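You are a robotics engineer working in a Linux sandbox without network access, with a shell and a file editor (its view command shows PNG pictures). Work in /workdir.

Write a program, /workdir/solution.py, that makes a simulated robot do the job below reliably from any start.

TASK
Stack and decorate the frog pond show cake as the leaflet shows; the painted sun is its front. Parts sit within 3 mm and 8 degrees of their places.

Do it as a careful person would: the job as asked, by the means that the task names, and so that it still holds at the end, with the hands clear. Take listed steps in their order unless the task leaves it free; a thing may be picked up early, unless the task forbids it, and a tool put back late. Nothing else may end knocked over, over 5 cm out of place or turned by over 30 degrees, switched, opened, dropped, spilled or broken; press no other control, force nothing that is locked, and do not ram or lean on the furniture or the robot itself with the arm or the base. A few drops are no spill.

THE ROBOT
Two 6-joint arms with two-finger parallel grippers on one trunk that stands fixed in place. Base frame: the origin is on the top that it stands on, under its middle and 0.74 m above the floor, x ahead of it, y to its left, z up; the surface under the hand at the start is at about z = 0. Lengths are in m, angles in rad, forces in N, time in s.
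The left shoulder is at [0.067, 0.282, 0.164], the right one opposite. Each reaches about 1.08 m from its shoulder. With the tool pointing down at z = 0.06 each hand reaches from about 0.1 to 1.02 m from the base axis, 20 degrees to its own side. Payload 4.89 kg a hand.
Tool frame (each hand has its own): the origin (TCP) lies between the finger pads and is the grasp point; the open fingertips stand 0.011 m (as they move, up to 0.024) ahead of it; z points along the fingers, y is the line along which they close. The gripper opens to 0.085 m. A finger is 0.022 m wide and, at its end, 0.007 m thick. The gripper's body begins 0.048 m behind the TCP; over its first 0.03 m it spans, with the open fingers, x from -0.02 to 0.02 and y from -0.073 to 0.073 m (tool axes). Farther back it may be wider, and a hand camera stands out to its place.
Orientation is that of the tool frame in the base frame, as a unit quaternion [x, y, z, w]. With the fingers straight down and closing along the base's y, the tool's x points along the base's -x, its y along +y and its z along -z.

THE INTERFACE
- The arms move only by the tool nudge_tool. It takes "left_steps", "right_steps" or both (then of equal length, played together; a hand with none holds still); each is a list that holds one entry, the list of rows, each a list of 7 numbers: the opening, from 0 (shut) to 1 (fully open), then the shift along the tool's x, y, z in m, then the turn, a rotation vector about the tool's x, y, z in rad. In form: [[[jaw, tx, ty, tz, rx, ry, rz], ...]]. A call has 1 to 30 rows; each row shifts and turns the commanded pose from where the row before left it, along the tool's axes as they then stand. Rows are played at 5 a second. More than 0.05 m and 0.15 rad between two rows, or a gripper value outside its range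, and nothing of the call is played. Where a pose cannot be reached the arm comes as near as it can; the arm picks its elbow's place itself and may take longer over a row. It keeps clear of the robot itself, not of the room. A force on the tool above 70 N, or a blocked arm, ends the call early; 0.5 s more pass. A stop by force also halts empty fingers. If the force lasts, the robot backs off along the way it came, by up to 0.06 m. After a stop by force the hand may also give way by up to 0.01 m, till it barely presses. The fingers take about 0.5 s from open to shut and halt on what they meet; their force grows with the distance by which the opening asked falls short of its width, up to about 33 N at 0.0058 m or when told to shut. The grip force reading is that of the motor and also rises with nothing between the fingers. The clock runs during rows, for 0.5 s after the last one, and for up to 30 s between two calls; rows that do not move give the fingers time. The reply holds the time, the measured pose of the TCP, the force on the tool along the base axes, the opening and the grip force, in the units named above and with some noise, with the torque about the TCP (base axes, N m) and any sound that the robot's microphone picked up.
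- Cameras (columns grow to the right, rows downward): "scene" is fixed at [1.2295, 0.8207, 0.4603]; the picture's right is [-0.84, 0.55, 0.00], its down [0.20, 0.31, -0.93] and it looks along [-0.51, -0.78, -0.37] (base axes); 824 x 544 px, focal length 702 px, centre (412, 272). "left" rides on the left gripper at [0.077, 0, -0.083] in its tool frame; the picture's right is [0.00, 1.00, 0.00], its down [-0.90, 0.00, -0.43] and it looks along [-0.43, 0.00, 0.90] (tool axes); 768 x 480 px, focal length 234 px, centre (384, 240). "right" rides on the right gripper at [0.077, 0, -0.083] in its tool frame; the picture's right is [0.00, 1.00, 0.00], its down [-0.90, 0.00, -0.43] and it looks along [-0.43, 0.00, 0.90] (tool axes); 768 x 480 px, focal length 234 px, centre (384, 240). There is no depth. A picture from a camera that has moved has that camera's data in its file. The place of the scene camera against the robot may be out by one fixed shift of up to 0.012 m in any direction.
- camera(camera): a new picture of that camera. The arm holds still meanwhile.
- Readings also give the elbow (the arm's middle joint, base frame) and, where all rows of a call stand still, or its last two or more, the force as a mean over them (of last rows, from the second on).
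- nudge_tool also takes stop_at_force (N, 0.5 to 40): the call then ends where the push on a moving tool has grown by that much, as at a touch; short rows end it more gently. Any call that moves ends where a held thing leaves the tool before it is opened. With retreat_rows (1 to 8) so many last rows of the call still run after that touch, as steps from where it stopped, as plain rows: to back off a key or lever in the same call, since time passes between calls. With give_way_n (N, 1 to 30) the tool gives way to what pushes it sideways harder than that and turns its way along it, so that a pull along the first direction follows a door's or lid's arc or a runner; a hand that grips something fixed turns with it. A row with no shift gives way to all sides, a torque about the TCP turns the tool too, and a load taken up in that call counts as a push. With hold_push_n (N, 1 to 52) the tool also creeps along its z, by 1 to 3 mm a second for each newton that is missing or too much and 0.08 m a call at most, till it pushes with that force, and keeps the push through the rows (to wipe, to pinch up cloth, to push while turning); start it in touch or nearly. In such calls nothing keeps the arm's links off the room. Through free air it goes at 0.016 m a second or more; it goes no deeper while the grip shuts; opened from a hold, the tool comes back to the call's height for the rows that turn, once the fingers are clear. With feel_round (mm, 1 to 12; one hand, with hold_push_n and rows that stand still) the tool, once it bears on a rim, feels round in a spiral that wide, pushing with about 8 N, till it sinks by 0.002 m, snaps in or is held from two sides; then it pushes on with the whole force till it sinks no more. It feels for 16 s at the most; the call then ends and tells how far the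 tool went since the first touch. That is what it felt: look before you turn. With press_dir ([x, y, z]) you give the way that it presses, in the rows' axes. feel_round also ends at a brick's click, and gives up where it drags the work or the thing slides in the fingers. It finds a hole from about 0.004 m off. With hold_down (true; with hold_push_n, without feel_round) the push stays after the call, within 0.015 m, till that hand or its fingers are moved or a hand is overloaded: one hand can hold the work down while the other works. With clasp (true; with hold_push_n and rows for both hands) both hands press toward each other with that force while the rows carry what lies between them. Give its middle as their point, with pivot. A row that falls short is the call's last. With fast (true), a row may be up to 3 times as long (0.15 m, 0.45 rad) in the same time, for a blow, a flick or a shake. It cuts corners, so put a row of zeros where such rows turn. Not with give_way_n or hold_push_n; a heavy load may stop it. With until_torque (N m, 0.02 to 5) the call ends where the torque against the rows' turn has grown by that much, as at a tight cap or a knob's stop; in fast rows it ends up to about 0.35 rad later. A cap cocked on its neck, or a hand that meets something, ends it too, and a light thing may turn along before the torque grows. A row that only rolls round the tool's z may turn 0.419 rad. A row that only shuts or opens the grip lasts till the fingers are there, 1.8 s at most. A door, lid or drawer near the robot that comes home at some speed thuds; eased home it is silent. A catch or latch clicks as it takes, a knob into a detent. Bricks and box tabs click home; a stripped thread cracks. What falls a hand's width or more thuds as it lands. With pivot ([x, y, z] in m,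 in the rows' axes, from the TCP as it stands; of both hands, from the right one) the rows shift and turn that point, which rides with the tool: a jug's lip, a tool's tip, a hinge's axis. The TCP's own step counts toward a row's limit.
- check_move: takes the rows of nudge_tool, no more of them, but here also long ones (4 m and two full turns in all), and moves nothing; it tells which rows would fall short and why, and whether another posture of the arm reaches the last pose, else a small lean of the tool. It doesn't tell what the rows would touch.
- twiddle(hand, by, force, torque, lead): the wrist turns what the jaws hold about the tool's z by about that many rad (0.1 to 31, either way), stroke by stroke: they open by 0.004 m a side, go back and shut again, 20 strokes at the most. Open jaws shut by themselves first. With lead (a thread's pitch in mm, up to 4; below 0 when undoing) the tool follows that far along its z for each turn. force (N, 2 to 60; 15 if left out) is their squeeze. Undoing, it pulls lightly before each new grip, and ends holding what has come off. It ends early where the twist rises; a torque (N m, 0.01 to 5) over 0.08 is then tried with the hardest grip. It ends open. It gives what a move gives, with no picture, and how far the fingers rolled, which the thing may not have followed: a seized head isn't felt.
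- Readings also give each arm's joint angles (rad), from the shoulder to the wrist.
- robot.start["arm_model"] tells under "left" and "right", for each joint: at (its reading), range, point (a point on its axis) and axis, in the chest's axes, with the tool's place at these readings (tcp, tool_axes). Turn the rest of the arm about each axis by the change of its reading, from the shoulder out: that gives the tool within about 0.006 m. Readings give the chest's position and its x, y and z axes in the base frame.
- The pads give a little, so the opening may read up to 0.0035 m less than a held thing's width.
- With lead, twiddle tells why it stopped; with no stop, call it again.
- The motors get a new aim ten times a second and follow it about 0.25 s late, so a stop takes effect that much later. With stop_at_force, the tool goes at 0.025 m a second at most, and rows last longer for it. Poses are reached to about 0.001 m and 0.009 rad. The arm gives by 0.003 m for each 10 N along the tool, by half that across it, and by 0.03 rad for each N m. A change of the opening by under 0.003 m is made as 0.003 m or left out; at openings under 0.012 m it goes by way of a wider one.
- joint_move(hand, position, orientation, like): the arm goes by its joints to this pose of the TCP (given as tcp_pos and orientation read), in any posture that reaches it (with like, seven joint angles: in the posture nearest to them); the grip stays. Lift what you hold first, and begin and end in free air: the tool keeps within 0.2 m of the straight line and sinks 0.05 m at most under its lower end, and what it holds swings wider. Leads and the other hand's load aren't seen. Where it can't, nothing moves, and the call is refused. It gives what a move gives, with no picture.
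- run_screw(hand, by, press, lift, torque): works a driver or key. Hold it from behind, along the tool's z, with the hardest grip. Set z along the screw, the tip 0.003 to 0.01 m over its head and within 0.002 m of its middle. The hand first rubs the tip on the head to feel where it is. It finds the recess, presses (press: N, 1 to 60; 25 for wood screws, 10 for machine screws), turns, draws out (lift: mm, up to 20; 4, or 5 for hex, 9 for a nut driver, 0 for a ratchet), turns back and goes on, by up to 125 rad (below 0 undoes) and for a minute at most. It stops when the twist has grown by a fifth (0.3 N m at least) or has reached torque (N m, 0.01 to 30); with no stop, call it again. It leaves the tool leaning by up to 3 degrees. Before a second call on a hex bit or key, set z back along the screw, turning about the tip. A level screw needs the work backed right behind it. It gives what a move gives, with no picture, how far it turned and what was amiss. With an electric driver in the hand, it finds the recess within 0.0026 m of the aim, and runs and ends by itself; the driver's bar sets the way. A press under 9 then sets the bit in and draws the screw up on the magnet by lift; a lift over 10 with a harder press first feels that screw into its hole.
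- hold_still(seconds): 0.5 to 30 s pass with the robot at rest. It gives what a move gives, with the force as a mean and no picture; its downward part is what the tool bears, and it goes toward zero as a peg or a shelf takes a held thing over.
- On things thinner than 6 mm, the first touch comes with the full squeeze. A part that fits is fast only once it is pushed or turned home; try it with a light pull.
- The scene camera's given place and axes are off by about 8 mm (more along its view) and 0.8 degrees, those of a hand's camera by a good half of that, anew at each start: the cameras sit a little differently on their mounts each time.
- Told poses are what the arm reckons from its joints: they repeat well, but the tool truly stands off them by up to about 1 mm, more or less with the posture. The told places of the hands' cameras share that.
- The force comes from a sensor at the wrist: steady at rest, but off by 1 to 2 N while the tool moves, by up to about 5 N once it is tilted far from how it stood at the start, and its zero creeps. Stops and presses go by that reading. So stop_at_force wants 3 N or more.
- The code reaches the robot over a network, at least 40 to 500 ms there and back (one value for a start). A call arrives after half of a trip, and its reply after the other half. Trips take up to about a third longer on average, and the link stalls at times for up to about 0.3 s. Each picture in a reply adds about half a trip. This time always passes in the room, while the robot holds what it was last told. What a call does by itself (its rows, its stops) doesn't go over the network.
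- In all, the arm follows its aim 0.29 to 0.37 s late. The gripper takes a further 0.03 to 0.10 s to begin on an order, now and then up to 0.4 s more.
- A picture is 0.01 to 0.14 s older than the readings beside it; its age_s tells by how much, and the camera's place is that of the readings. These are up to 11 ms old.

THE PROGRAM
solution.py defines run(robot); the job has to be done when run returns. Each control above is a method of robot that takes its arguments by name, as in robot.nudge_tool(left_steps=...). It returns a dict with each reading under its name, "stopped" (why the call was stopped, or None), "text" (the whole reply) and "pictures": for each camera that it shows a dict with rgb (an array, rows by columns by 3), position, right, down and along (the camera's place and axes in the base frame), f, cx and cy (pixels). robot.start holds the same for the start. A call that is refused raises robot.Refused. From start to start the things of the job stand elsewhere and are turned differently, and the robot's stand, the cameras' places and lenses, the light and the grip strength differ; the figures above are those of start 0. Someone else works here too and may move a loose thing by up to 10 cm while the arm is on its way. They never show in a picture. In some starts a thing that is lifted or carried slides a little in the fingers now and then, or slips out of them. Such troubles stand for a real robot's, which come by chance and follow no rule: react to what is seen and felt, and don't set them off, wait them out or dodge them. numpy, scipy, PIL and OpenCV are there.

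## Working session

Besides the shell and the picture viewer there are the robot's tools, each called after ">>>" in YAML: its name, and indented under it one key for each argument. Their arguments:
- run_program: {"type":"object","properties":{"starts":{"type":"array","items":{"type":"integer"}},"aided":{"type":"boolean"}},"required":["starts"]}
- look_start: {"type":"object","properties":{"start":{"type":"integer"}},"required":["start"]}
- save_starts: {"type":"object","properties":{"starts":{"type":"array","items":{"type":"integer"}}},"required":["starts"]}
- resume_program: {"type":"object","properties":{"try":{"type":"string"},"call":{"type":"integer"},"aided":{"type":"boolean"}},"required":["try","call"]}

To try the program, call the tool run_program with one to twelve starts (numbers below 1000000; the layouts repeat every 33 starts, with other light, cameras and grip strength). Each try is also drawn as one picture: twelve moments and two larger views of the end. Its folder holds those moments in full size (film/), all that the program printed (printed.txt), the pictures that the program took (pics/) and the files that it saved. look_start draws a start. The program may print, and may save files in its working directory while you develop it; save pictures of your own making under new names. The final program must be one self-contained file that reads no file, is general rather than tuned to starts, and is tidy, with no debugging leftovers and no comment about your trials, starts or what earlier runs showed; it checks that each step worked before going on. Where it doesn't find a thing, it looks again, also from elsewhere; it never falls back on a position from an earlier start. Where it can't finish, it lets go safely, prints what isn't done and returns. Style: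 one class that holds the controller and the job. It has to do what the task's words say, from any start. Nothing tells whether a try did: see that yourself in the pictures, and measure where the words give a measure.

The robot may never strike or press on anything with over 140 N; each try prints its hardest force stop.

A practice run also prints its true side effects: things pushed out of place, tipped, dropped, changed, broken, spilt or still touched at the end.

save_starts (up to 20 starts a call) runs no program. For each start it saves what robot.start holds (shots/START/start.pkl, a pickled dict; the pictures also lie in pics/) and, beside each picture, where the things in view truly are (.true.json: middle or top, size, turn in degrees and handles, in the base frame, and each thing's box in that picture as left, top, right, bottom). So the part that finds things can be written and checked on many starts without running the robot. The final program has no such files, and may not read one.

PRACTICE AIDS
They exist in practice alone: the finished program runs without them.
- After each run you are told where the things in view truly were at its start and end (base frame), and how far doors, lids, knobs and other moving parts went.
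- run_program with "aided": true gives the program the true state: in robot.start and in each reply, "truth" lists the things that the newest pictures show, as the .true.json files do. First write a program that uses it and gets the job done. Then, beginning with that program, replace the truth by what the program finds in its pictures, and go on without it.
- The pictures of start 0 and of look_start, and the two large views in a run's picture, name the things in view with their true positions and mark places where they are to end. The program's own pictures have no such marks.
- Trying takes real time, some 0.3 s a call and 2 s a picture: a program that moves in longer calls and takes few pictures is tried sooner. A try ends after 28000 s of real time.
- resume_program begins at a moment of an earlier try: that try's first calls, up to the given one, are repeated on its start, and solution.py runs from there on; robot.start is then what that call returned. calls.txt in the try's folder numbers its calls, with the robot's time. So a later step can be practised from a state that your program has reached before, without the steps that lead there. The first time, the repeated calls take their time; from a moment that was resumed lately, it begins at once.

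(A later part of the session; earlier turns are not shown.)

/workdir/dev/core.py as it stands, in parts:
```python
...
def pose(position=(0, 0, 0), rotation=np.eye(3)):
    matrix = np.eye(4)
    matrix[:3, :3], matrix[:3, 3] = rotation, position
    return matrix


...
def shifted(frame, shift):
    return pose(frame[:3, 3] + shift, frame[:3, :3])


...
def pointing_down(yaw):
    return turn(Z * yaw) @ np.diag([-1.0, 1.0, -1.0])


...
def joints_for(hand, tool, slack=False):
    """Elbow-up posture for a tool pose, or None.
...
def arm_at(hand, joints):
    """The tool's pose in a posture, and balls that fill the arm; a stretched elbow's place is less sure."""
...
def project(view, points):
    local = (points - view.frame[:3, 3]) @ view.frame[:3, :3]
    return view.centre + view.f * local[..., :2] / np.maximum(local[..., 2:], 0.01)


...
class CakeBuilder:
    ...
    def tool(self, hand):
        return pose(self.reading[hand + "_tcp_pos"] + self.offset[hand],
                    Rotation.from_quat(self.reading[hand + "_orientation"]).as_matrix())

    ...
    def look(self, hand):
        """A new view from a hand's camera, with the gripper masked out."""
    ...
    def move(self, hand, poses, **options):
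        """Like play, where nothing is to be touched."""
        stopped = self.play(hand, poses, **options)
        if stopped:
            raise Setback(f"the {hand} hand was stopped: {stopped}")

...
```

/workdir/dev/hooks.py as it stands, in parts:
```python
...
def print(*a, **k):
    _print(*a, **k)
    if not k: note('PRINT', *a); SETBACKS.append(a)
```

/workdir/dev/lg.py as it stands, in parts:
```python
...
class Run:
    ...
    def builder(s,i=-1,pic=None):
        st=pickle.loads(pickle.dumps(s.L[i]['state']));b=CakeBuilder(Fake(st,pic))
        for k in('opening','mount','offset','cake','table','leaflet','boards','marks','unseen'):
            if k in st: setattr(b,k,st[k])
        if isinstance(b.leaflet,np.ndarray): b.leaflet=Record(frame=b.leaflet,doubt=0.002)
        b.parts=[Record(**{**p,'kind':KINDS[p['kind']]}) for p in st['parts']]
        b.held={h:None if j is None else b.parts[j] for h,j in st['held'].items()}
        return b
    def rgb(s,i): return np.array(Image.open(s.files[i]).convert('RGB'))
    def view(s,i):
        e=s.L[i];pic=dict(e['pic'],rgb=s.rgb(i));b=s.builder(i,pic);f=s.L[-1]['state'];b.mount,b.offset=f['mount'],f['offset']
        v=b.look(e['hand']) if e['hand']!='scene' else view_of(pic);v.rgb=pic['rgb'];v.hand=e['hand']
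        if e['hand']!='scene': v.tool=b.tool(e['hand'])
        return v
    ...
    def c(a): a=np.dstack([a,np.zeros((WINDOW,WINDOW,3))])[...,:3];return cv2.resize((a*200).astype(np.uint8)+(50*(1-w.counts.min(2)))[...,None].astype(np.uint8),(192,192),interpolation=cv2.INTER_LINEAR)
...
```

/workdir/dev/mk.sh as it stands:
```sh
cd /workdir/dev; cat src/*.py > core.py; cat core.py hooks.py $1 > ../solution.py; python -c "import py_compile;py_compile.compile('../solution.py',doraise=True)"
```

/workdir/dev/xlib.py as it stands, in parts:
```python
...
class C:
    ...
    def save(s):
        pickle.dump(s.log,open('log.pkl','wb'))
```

View /workdir/v/a.png

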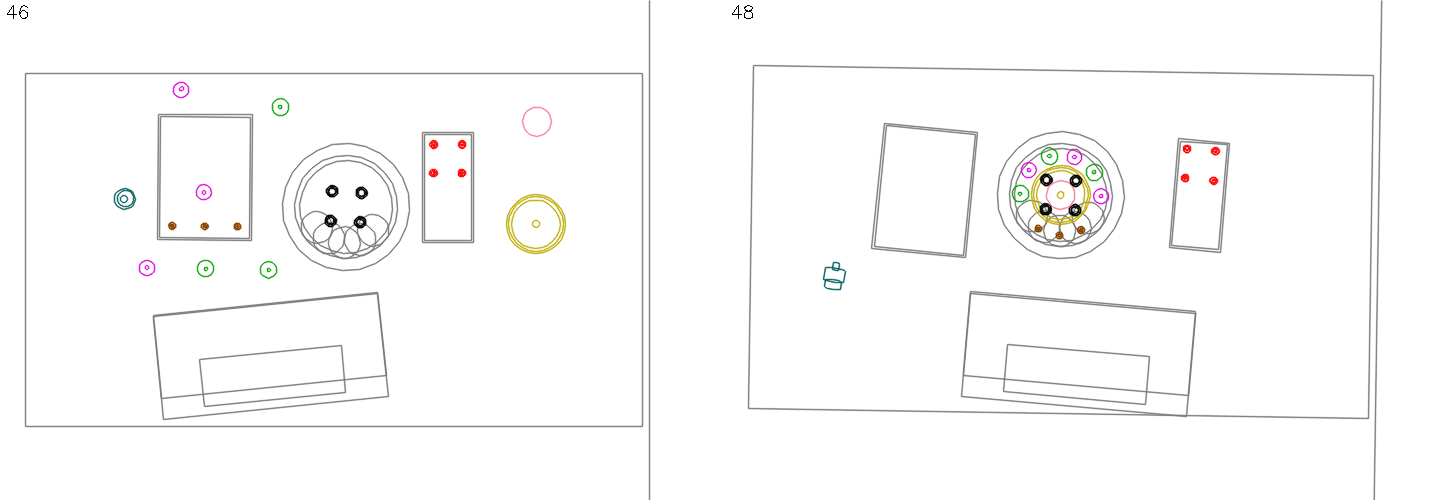

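```bash
cd /workdir/runs/015_start48; ls film pics | head -30 | tr '\n' ' '; python - <<'E'
from PIL import Image
import glob
f=sorted(glob.glob('film/*'))
a=Image.open(f[-1]).convert('RGB');b=Image.open('pics/000_scene.png').convert('RGB');c=Image.open('pics/000_left.png').convert('RGB')
print(a.size,f[-3:])
W=Image.new('RGB',(1650,1030));W.paste(a.resize((824,int(824*a.size[1]/a.size[0]))),(0,0));W.paste(b,(826,0));W.paste(c,(0,548))
W.paste(Image.open(f[-2]).convert('RGB').resize((768,480)),(826,548));W.save('/workdir/v/a.png')
E
```

```text
film: 00_0s.png 01_27s.png 02_94s.png 03_133s.png 04_175s.png 05_248s.png 06_310s.png 07_428s.png 08_535s.png 09_662s.png 10_916s.png 11_999s.png  pics: 000_left.json 000_left.png 000_right.json 000_right.png 000_scene.json 000_scene.png 003_scene.json 003_scene.png 006_left.json 006_left.png 009_left.json 009_left.png 011_left.json 011_left.png 014_left.json (640, 400) ['film/09_662s.png', 'film/10_916s.png', 'film/11_999s.png']
```

View /workdir/v/a.png

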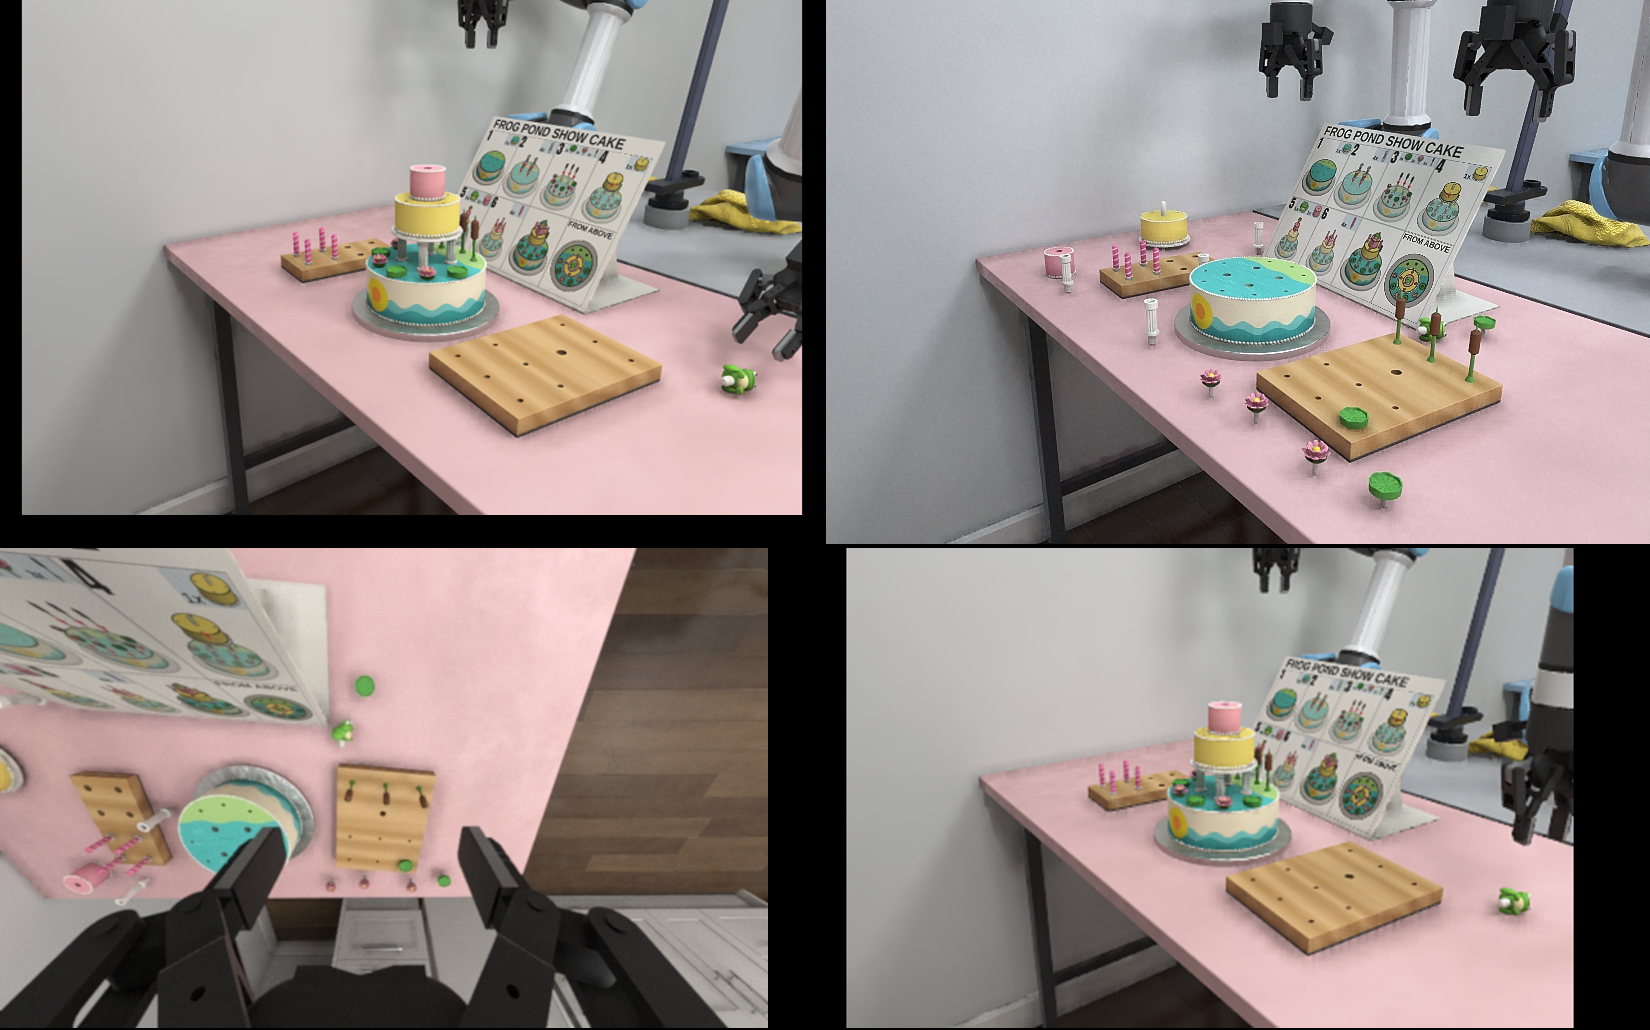

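```bash
cd /workdir/dev; cat > c3.py <<'E'
from wl import *
r=Run('015_start48');b=r.builder(-1)
pt=np.array([0.26,0.58,0.05]);c=[]
for i,e in enumerate(r.L[:-1]):
    if e['hand']=='scene': continue
    P=e['pic'];d=pt-P['position'];z=d@P['along']
    if z>0.05:
        u=np.array([d@P['right'],d@P['down']])/z*P['f']
        if abs(u[0])<370 and abs(u[1])<230: c.append((np.linalg.norm(u/(370,230)),i))
c.sort();print(c[:8])
ims=[]
for _,i in c[:4]:
    v=r.view(i);im=v.rgb.copy();cv2.circle(im,tuple(int(x) for x in project(v,pt)),8,(255,0,0),1);ims.append(im)
while len(ims)<4: ims.append(ims[0]*0)
Image.fromarray(np.vstack([np.hstack(ims[:2]),np.hstack(ims[2:])])).save('/workdir/v/a.png')
j=joints_for('left',b.tool('left'),True);print(j);B=arm_at('left',j)[1];print(B[40:60].round(3))
E
python c3.py; grep -i "blocked" ../runs/0*/printed.txt | sed 's/.*runs\///; s/:.*blocked//; s/;.*//' | sort | uniq -c
```

```text
[(np.float64(0.837959744104257), 36), (np.float64(0.8816173419108437), 37), (np.float64(0.9371741407020062), 35), (np.float64(0.9678296382031234), 11)]
[ 0.6901  0.4641  2.5307 -0.6834 -0.6392  0.6382]
[[0.211 0.536 0.544 0.045]
 [0.215 0.539 0.514 0.045]
 [0.218 0.541 0.484 0.045]
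 [0.221 0.544 0.455 0.044]
 [0.225 0.547 0.425 0.044]
 [0.228 0.55  0.395 0.044]
 [0.232 0.553 0.365 0.044]
 [0.235 0.555 0.335 0.043]
 [0.238 0.558 0.305 0.043]
 [0.242 0.561 0.276 0.043]
 [0.245 0.564 0.246 0.043]
 [0.249 0.567 0.216 0.042]
 [0.252 0.569 0.186 0.042]
 [0.255 0.572 0.156 0.042]
 [0.243 0.588 0.156 0.043]
 [0.261 0.565 0.156 0.043]
 [0.28  0.542 0.156 0.043]
 [0.299 0.52  0.156 0.043]
 [0.318 0.497 0.156 0.043]
 [0.336 0.474 0.156 0.043]]
      1 003_start0/printed.txt (upper arm on something outside)
      2 004_start0/printed.txt
      4 004_start0/printed.txt (forearm on something outside)
      1 005_start1/printed.txt (upper arm on something outside)
      1 005_start10/printed.txt (upper arm on something outside)
      2 005_start11/printed.txt (upper arm on something outside)
      1 005_start13/printed.txt (upper arm on something outside)
      1 005_start28/printed.txt (upper arm on something outside)
      2 005_start3/printed.txt (upper arm on something outside)
      1 006_start3/printed.txt (upper arm on something outside)
      3 011_start43/printed.txt (upper arm on something outside)
     10 015_start48/printed.txt (forearm on something outside)
```

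View /workdir/v/a.png

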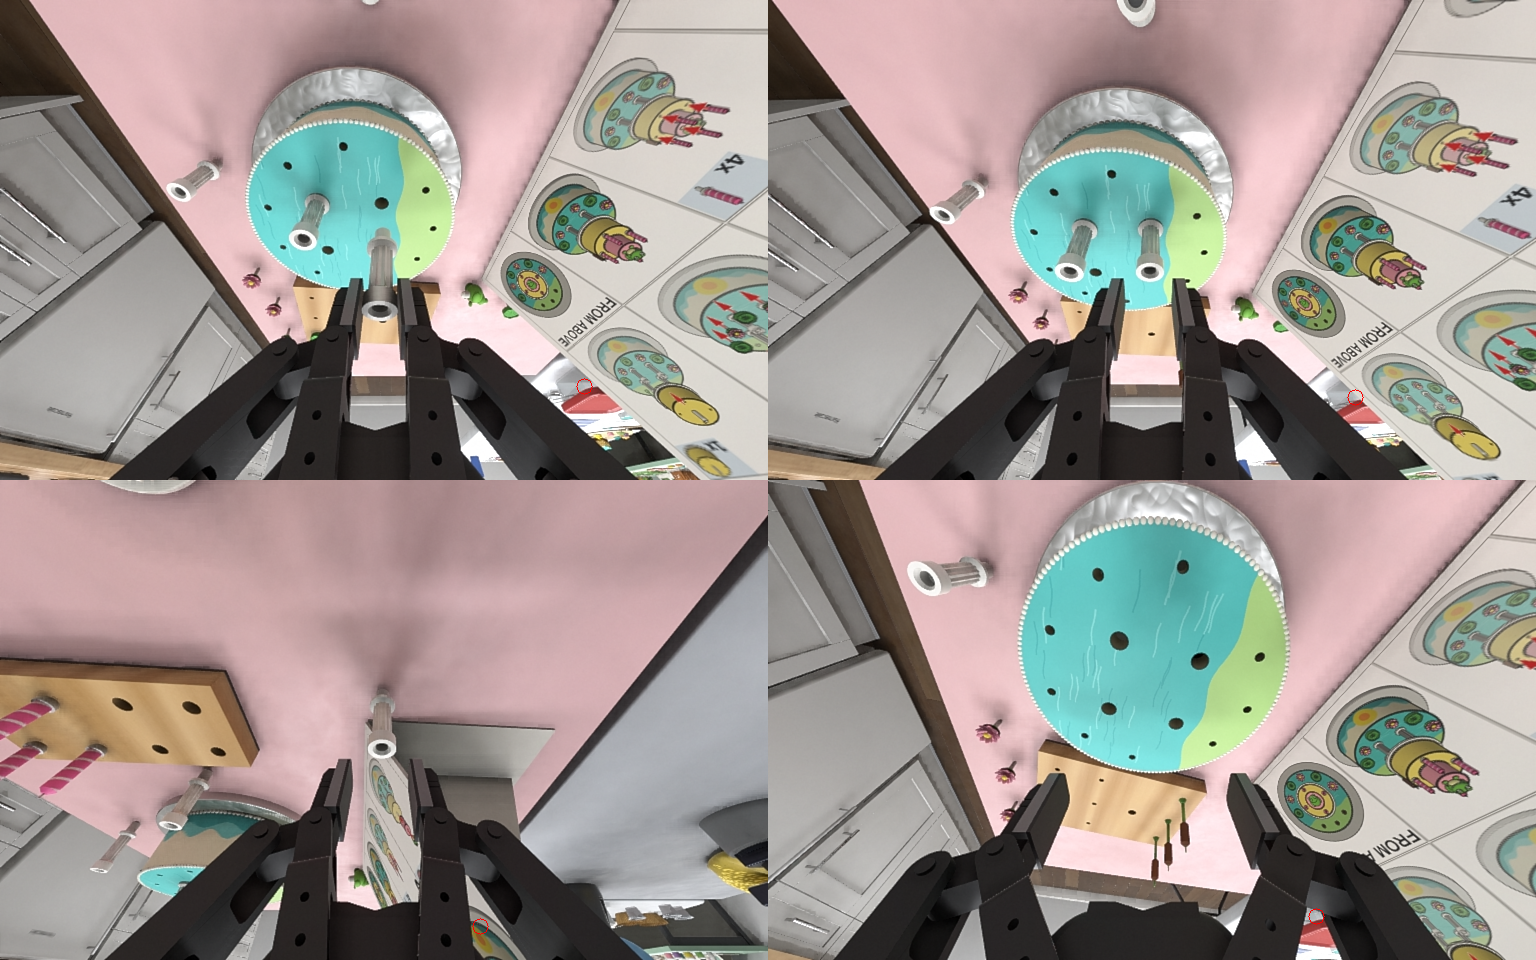

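```bash
cd /workdir/dev; cat > m7.py <<'E'
def main(b):
    b.move('left',[pose((0.45,0.35,0.5),pointing_down(0))])
    b.move('left',[pose((0.42,0.6,0.5),pointing_down(0.3))]); b.look('left')
    b.move('left',[pose((0.33,0.72,0.42),pointing_down(0.9))]); b.look('left')
    b.move('right',[shifted(b.tool('right'),Z*0.15),pose((0.40,-0.33,0.48),pointing_down(0))]); b.look('right')
E
sh mk.sh m7.py
```

```text
(no output)
```

>>> run_program:
  starts: [48,46,50]

```text
start 48: the program ran to its end; ended at 10 s after 7 calls; force stops 0; side effects: none; picture: runs/016_start48/film.png
truly, at the start (base frame, m): show cake base middle [0.78, 0.053, 0.041], turned 89.0 degrees; middle cake tier middle [0.659, -0.411, 0.047], turned 11.0 degrees; small cake tier middle [0.924, -0.349, 0.023], turned -12.0 degrees; cake candle middle [0.861, -0.24, 0.043], turned 86.0 degrees; cake candle middle [0.865, -0.187, 0.043], turned 86.0 degrees; cake candle middle [0.808, -0.237, 0.043], turned 86.0 degrees; cake candle middle [0.811, -0.183, 0.043], turned 86.0 degrees; cake pillar middle [0.952, -0.249, 0.034], turned -25.0 degrees; cake pillar middle [0.545, -0.226, 0.034], turned -17.0 degrees; cake pillar middle [0.757, -0.113, 0.034], turned 120.0 degrees; cake pillar middle [0.938, 0.02, 0.034], turned 49.0 degrees; sugar lily pad middle [0.941, 0.458, 0.014], turned -57.0 degrees; sugar lily pad middle [0.886, 0.366, 0.021], turned -67.0 degrees; sugar lily pad middle [0.527, 0.29, 0.014], turned 27.0 degrees; sugar water lily middle [0.955, 0.194, 0.018], turned 16.0 degrees; sugar water lily middle [0.947, 0.273, 0.018], turned -169.0 degrees
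truly, at the end (base frame, m): show cake base middle [0.78, 0.053, 0.041], turned 89.0 degrees; middle cake tier middle [0.659, -0.411, 0.047], turned 11.0 degrees; small cake tier middle [0.924, -0.349, 0.023], turned -12.0 degrees; cake candle middle [0.861, -0.24, 0.043], turned 86.0 degrees; cake candle middle [0.865, -0.187, 0.043], turned 86.0 degrees; cake candle middle [0.808, -0.237, 0.043], turned 86.0 degrees; cake candle middle [0.811, -0.183, 0.043], turned 86.0 degrees; cake pillar middle [0.952, -0.249, 0.034], turned -25.0 degrees; cake pillar middle [0.545, -0.226, 0.034], turned -17.0 degrees; cake pillar middle [0.757, -0.113, 0.034], turned 120.0 degrees; cake pillar middle [0.938, 0.02, 0.034], turned 49.0 degrees; sugar lily pad middle [0.941, 0.458, 0.014], turned -57.0 degrees; sugar lily pad middle [0.886, 0.366, 0.021], turned -67.0 degrees; sugar lily pad middle [0.527, 0.29, 0.014], turned 27.0 degrees; sugar water lily middle [0.955, 0.194, 0.018], turned 16.0 degrees; sugar water lily middle [0.947, 0.273, 0.018], turned -169.0 degrees

start 46: the program ran to its end; ended at 11 s after 7 calls; force stops 0; side effects: none; picture: runs/016_start46/film.png
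truly, at the start (base frame, m): show cake base middle [0.758, 0.033, 0.041], turned 87.0 degrees; middle cake tier middle [0.726, -0.327, 0.047], turned 125.0 degrees; small cake tier middle [0.92, -0.33, 0.023], turned -87.0 degrees; cake candle middle [0.876, -0.187, 0.043], turned 90.0 degrees; cake candle middle [0.876, -0.133, 0.043], turned 90.0 degrees; cake candle middle [0.822, -0.187, 0.043], turned 90.0 degrees; cake candle middle [0.822, -0.133, 0.043], turned 90.0 degrees; cake pillar middle [0.967, -0.191, 0.034], turned -65.0 degrees; cake pillar middle [0.561, -0.157, 0.034], turned -6.0 degrees; cake pillar middle [0.928, -0.141, 0.034], turned 176.0 degrees; cake pillar middle [0.649, -0.185, 0.034], turned 131.0 degrees; sugar lily pad middle [0.948, 0.158, 0.014], turned 136.0 degrees; sugar lily pad middle [0.764, 0.177, 0.014], turned 151.0 degrees; sugar lily pad middle [0.641, 0.3, 0.014], turned 47.0 degrees; sugar water lily middle [0.981, 0.347, 0.018], turned 73.0 degrees; sugar water lily middle [0.786, 0.304, 0.025], turned -35.0 degrees
truly, at the end (base frame, m): show cake base middle [0.758, 0.033, 0.041], turned 87.0 degrees; middle cake tier middle [0.726, -0.327, 0.047], turned 125.0 degrees; small cake tier middle [0.92, -0.33, 0.023], turned -87.0 degrees; cake candle middle [0.876, -0.187, 0.043], turned 90.0 degrees; cake candle middle [0.876, -0.133, 0.043], turned 90.0 degrees; cake candle middle [0.822, -0.187, 0.043], turned 90.0 degrees; cake candle middle [0.822, -0.133, 0.043], turned 90.0 degrees; cake pillar middle [0.967, -0.191, 0.034], turned -65.0 degrees; cake pillar middle [0.561, -0.157, 0.034], turned -6.0 degrees; cake pillar middle [0.928, -0.141, 0.034], turned 176.0 degrees; cake pillar middle [0.649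, -0.185, 0.034], turned 131.0 degrees; sugar lily pad middle [0.948, 0.158, 0.014], turned 136.0 degrees; sugar lily pad middle [0.764, 0.177, 0.014], turned 151.0 degrees; sugar lily pad middle [0.641, 0.3, 0.014], turned 47.0 degrees; sugar water lily middle [0.981, 0.347, 0.018], turned 73.0 degrees; sugar water lily middle [0.786, 0.304, 0.025], turned -35.0 degrees

start 50: the program ran to its end; ended at 11 s after 7 calls; force stops 0; side effects: none; picture: runs/016_start50/film.png
truly, at the start (base frame, m): show cake base middle [0.839, 0.051, 0.041], turned 2.0 degrees; middle cake tier middle [0.675, -0.358, 0.047], turned -86.0 degrees; small cake tier middle [0.942, -0.317, 0.023], turned 96.0 degrees; cake candle middle [0.804, -0.175, 0.043], turned 100.0 degrees; cake candle middle [0.795, -0.122, 0.043], turned 100.0 degrees; cake candle middle [0.751, -0.184, 0.043], turned 100.0 degrees; cake candle middle [0.742, -0.131, 0.043], turned 100.0 degrees; cake pillar middle [0.879, -0.404, 0.034], turned -38.0 degrees; cake pillar middle [0.571, -0.266, 0.034], turned -119.0 degrees; cake pillar middle [0.95, -0.155, 0.034], turned -141.0 degrees; cake pillar middle [0.778, -0.329, 0.034], turned -51.0 degrees; sugar lily pad middle [0.632, 0.422, 0.014], turned -45.0 degrees; sugar lily pad middle [0.818, 0.474, 0.014], turned -47.0 degrees; sugar lily pad middle [0.974, 0.274, 0.014], turned 98.0 degrees; sugar water lily middle [0.589, 0.283, 0.018], turned -77.0 degrees; sugar water lily middle [0.962, 0.211, 0.018], turned 41.0 degrees
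truly, at the end (base frame, m): show cake base middle [0.839, 0.051, 0.041], turned 2.0 degrees; middle cake tier middle [0.675, -0.358, 0.047], turned -86.0 degrees; small cake tier middle [0.942, -0.317, 0.023], turned 96.0 degrees; cake candle middle [0.804, -0.175, 0.043], turned 100.0 degrees; cake candle middle [0.795, -0.122, 0.043], turned 100.0 degrees; cake candle middle [0.751, -0.184, 0.043], turned 100.0 degrees; cake candle middle [0.742, -0.131, 0.043], turned 100.0 degrees; cake pillar middle [0.879, -0.404, 0.034], turned -38.0 degrees; cake pillar middle [0.571, -0.266, 0.034], turned -119.0 degrees; cake pillar middle [0.95, -0.155, 0.034], turned -141.0 degrees; cake pillar middle [0.778, -0.329, 0.034], turned -51.0 degrees; sugar lily pad middle [0.632, 0.422, 0.014], turned -45.0 degrees; sugar lily pad middle [0.818, 0.474, 0.014], turned -47.0 degrees; sugar lily pad middle [0.974, 0.274, 0.014], turned 98.0 degrees; sugar water lily middle [0.589, 0.283, 0.018], turned -77.0 degrees; sugar water lily middle [0.962, 0.211, 0.018], turned 41.0 degrees
```

```bash
cd /workdir/dev; python - <<'E'
from lg import *
rows=[]
for s in (48,46,50):
    r=Run(f'016_start{s}');row=[]
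    for i in range(3):
        v=r.view(i);im=v.rgb.copy()
        for x in np.arange(0,0.41,0.1):
            for y in np.arange(-0.8,0.81,0.1):
                p=project(v,np.array([x,y,0]));cv2.circle(im,(int(p[0]),int(p[1])),3 if abs(x-0.2)+abs(abs(y)-0.6)<0.01 else 1,(0,0,255),-1)
        row.append(cv2.resize(im[:400,60:710],(560,345)))
    rows.append(np.hstack(row))
Image.fromarray(np.vstack(rows)).save('/workdir/v/a.png')
E
```

```text
(no output)
```

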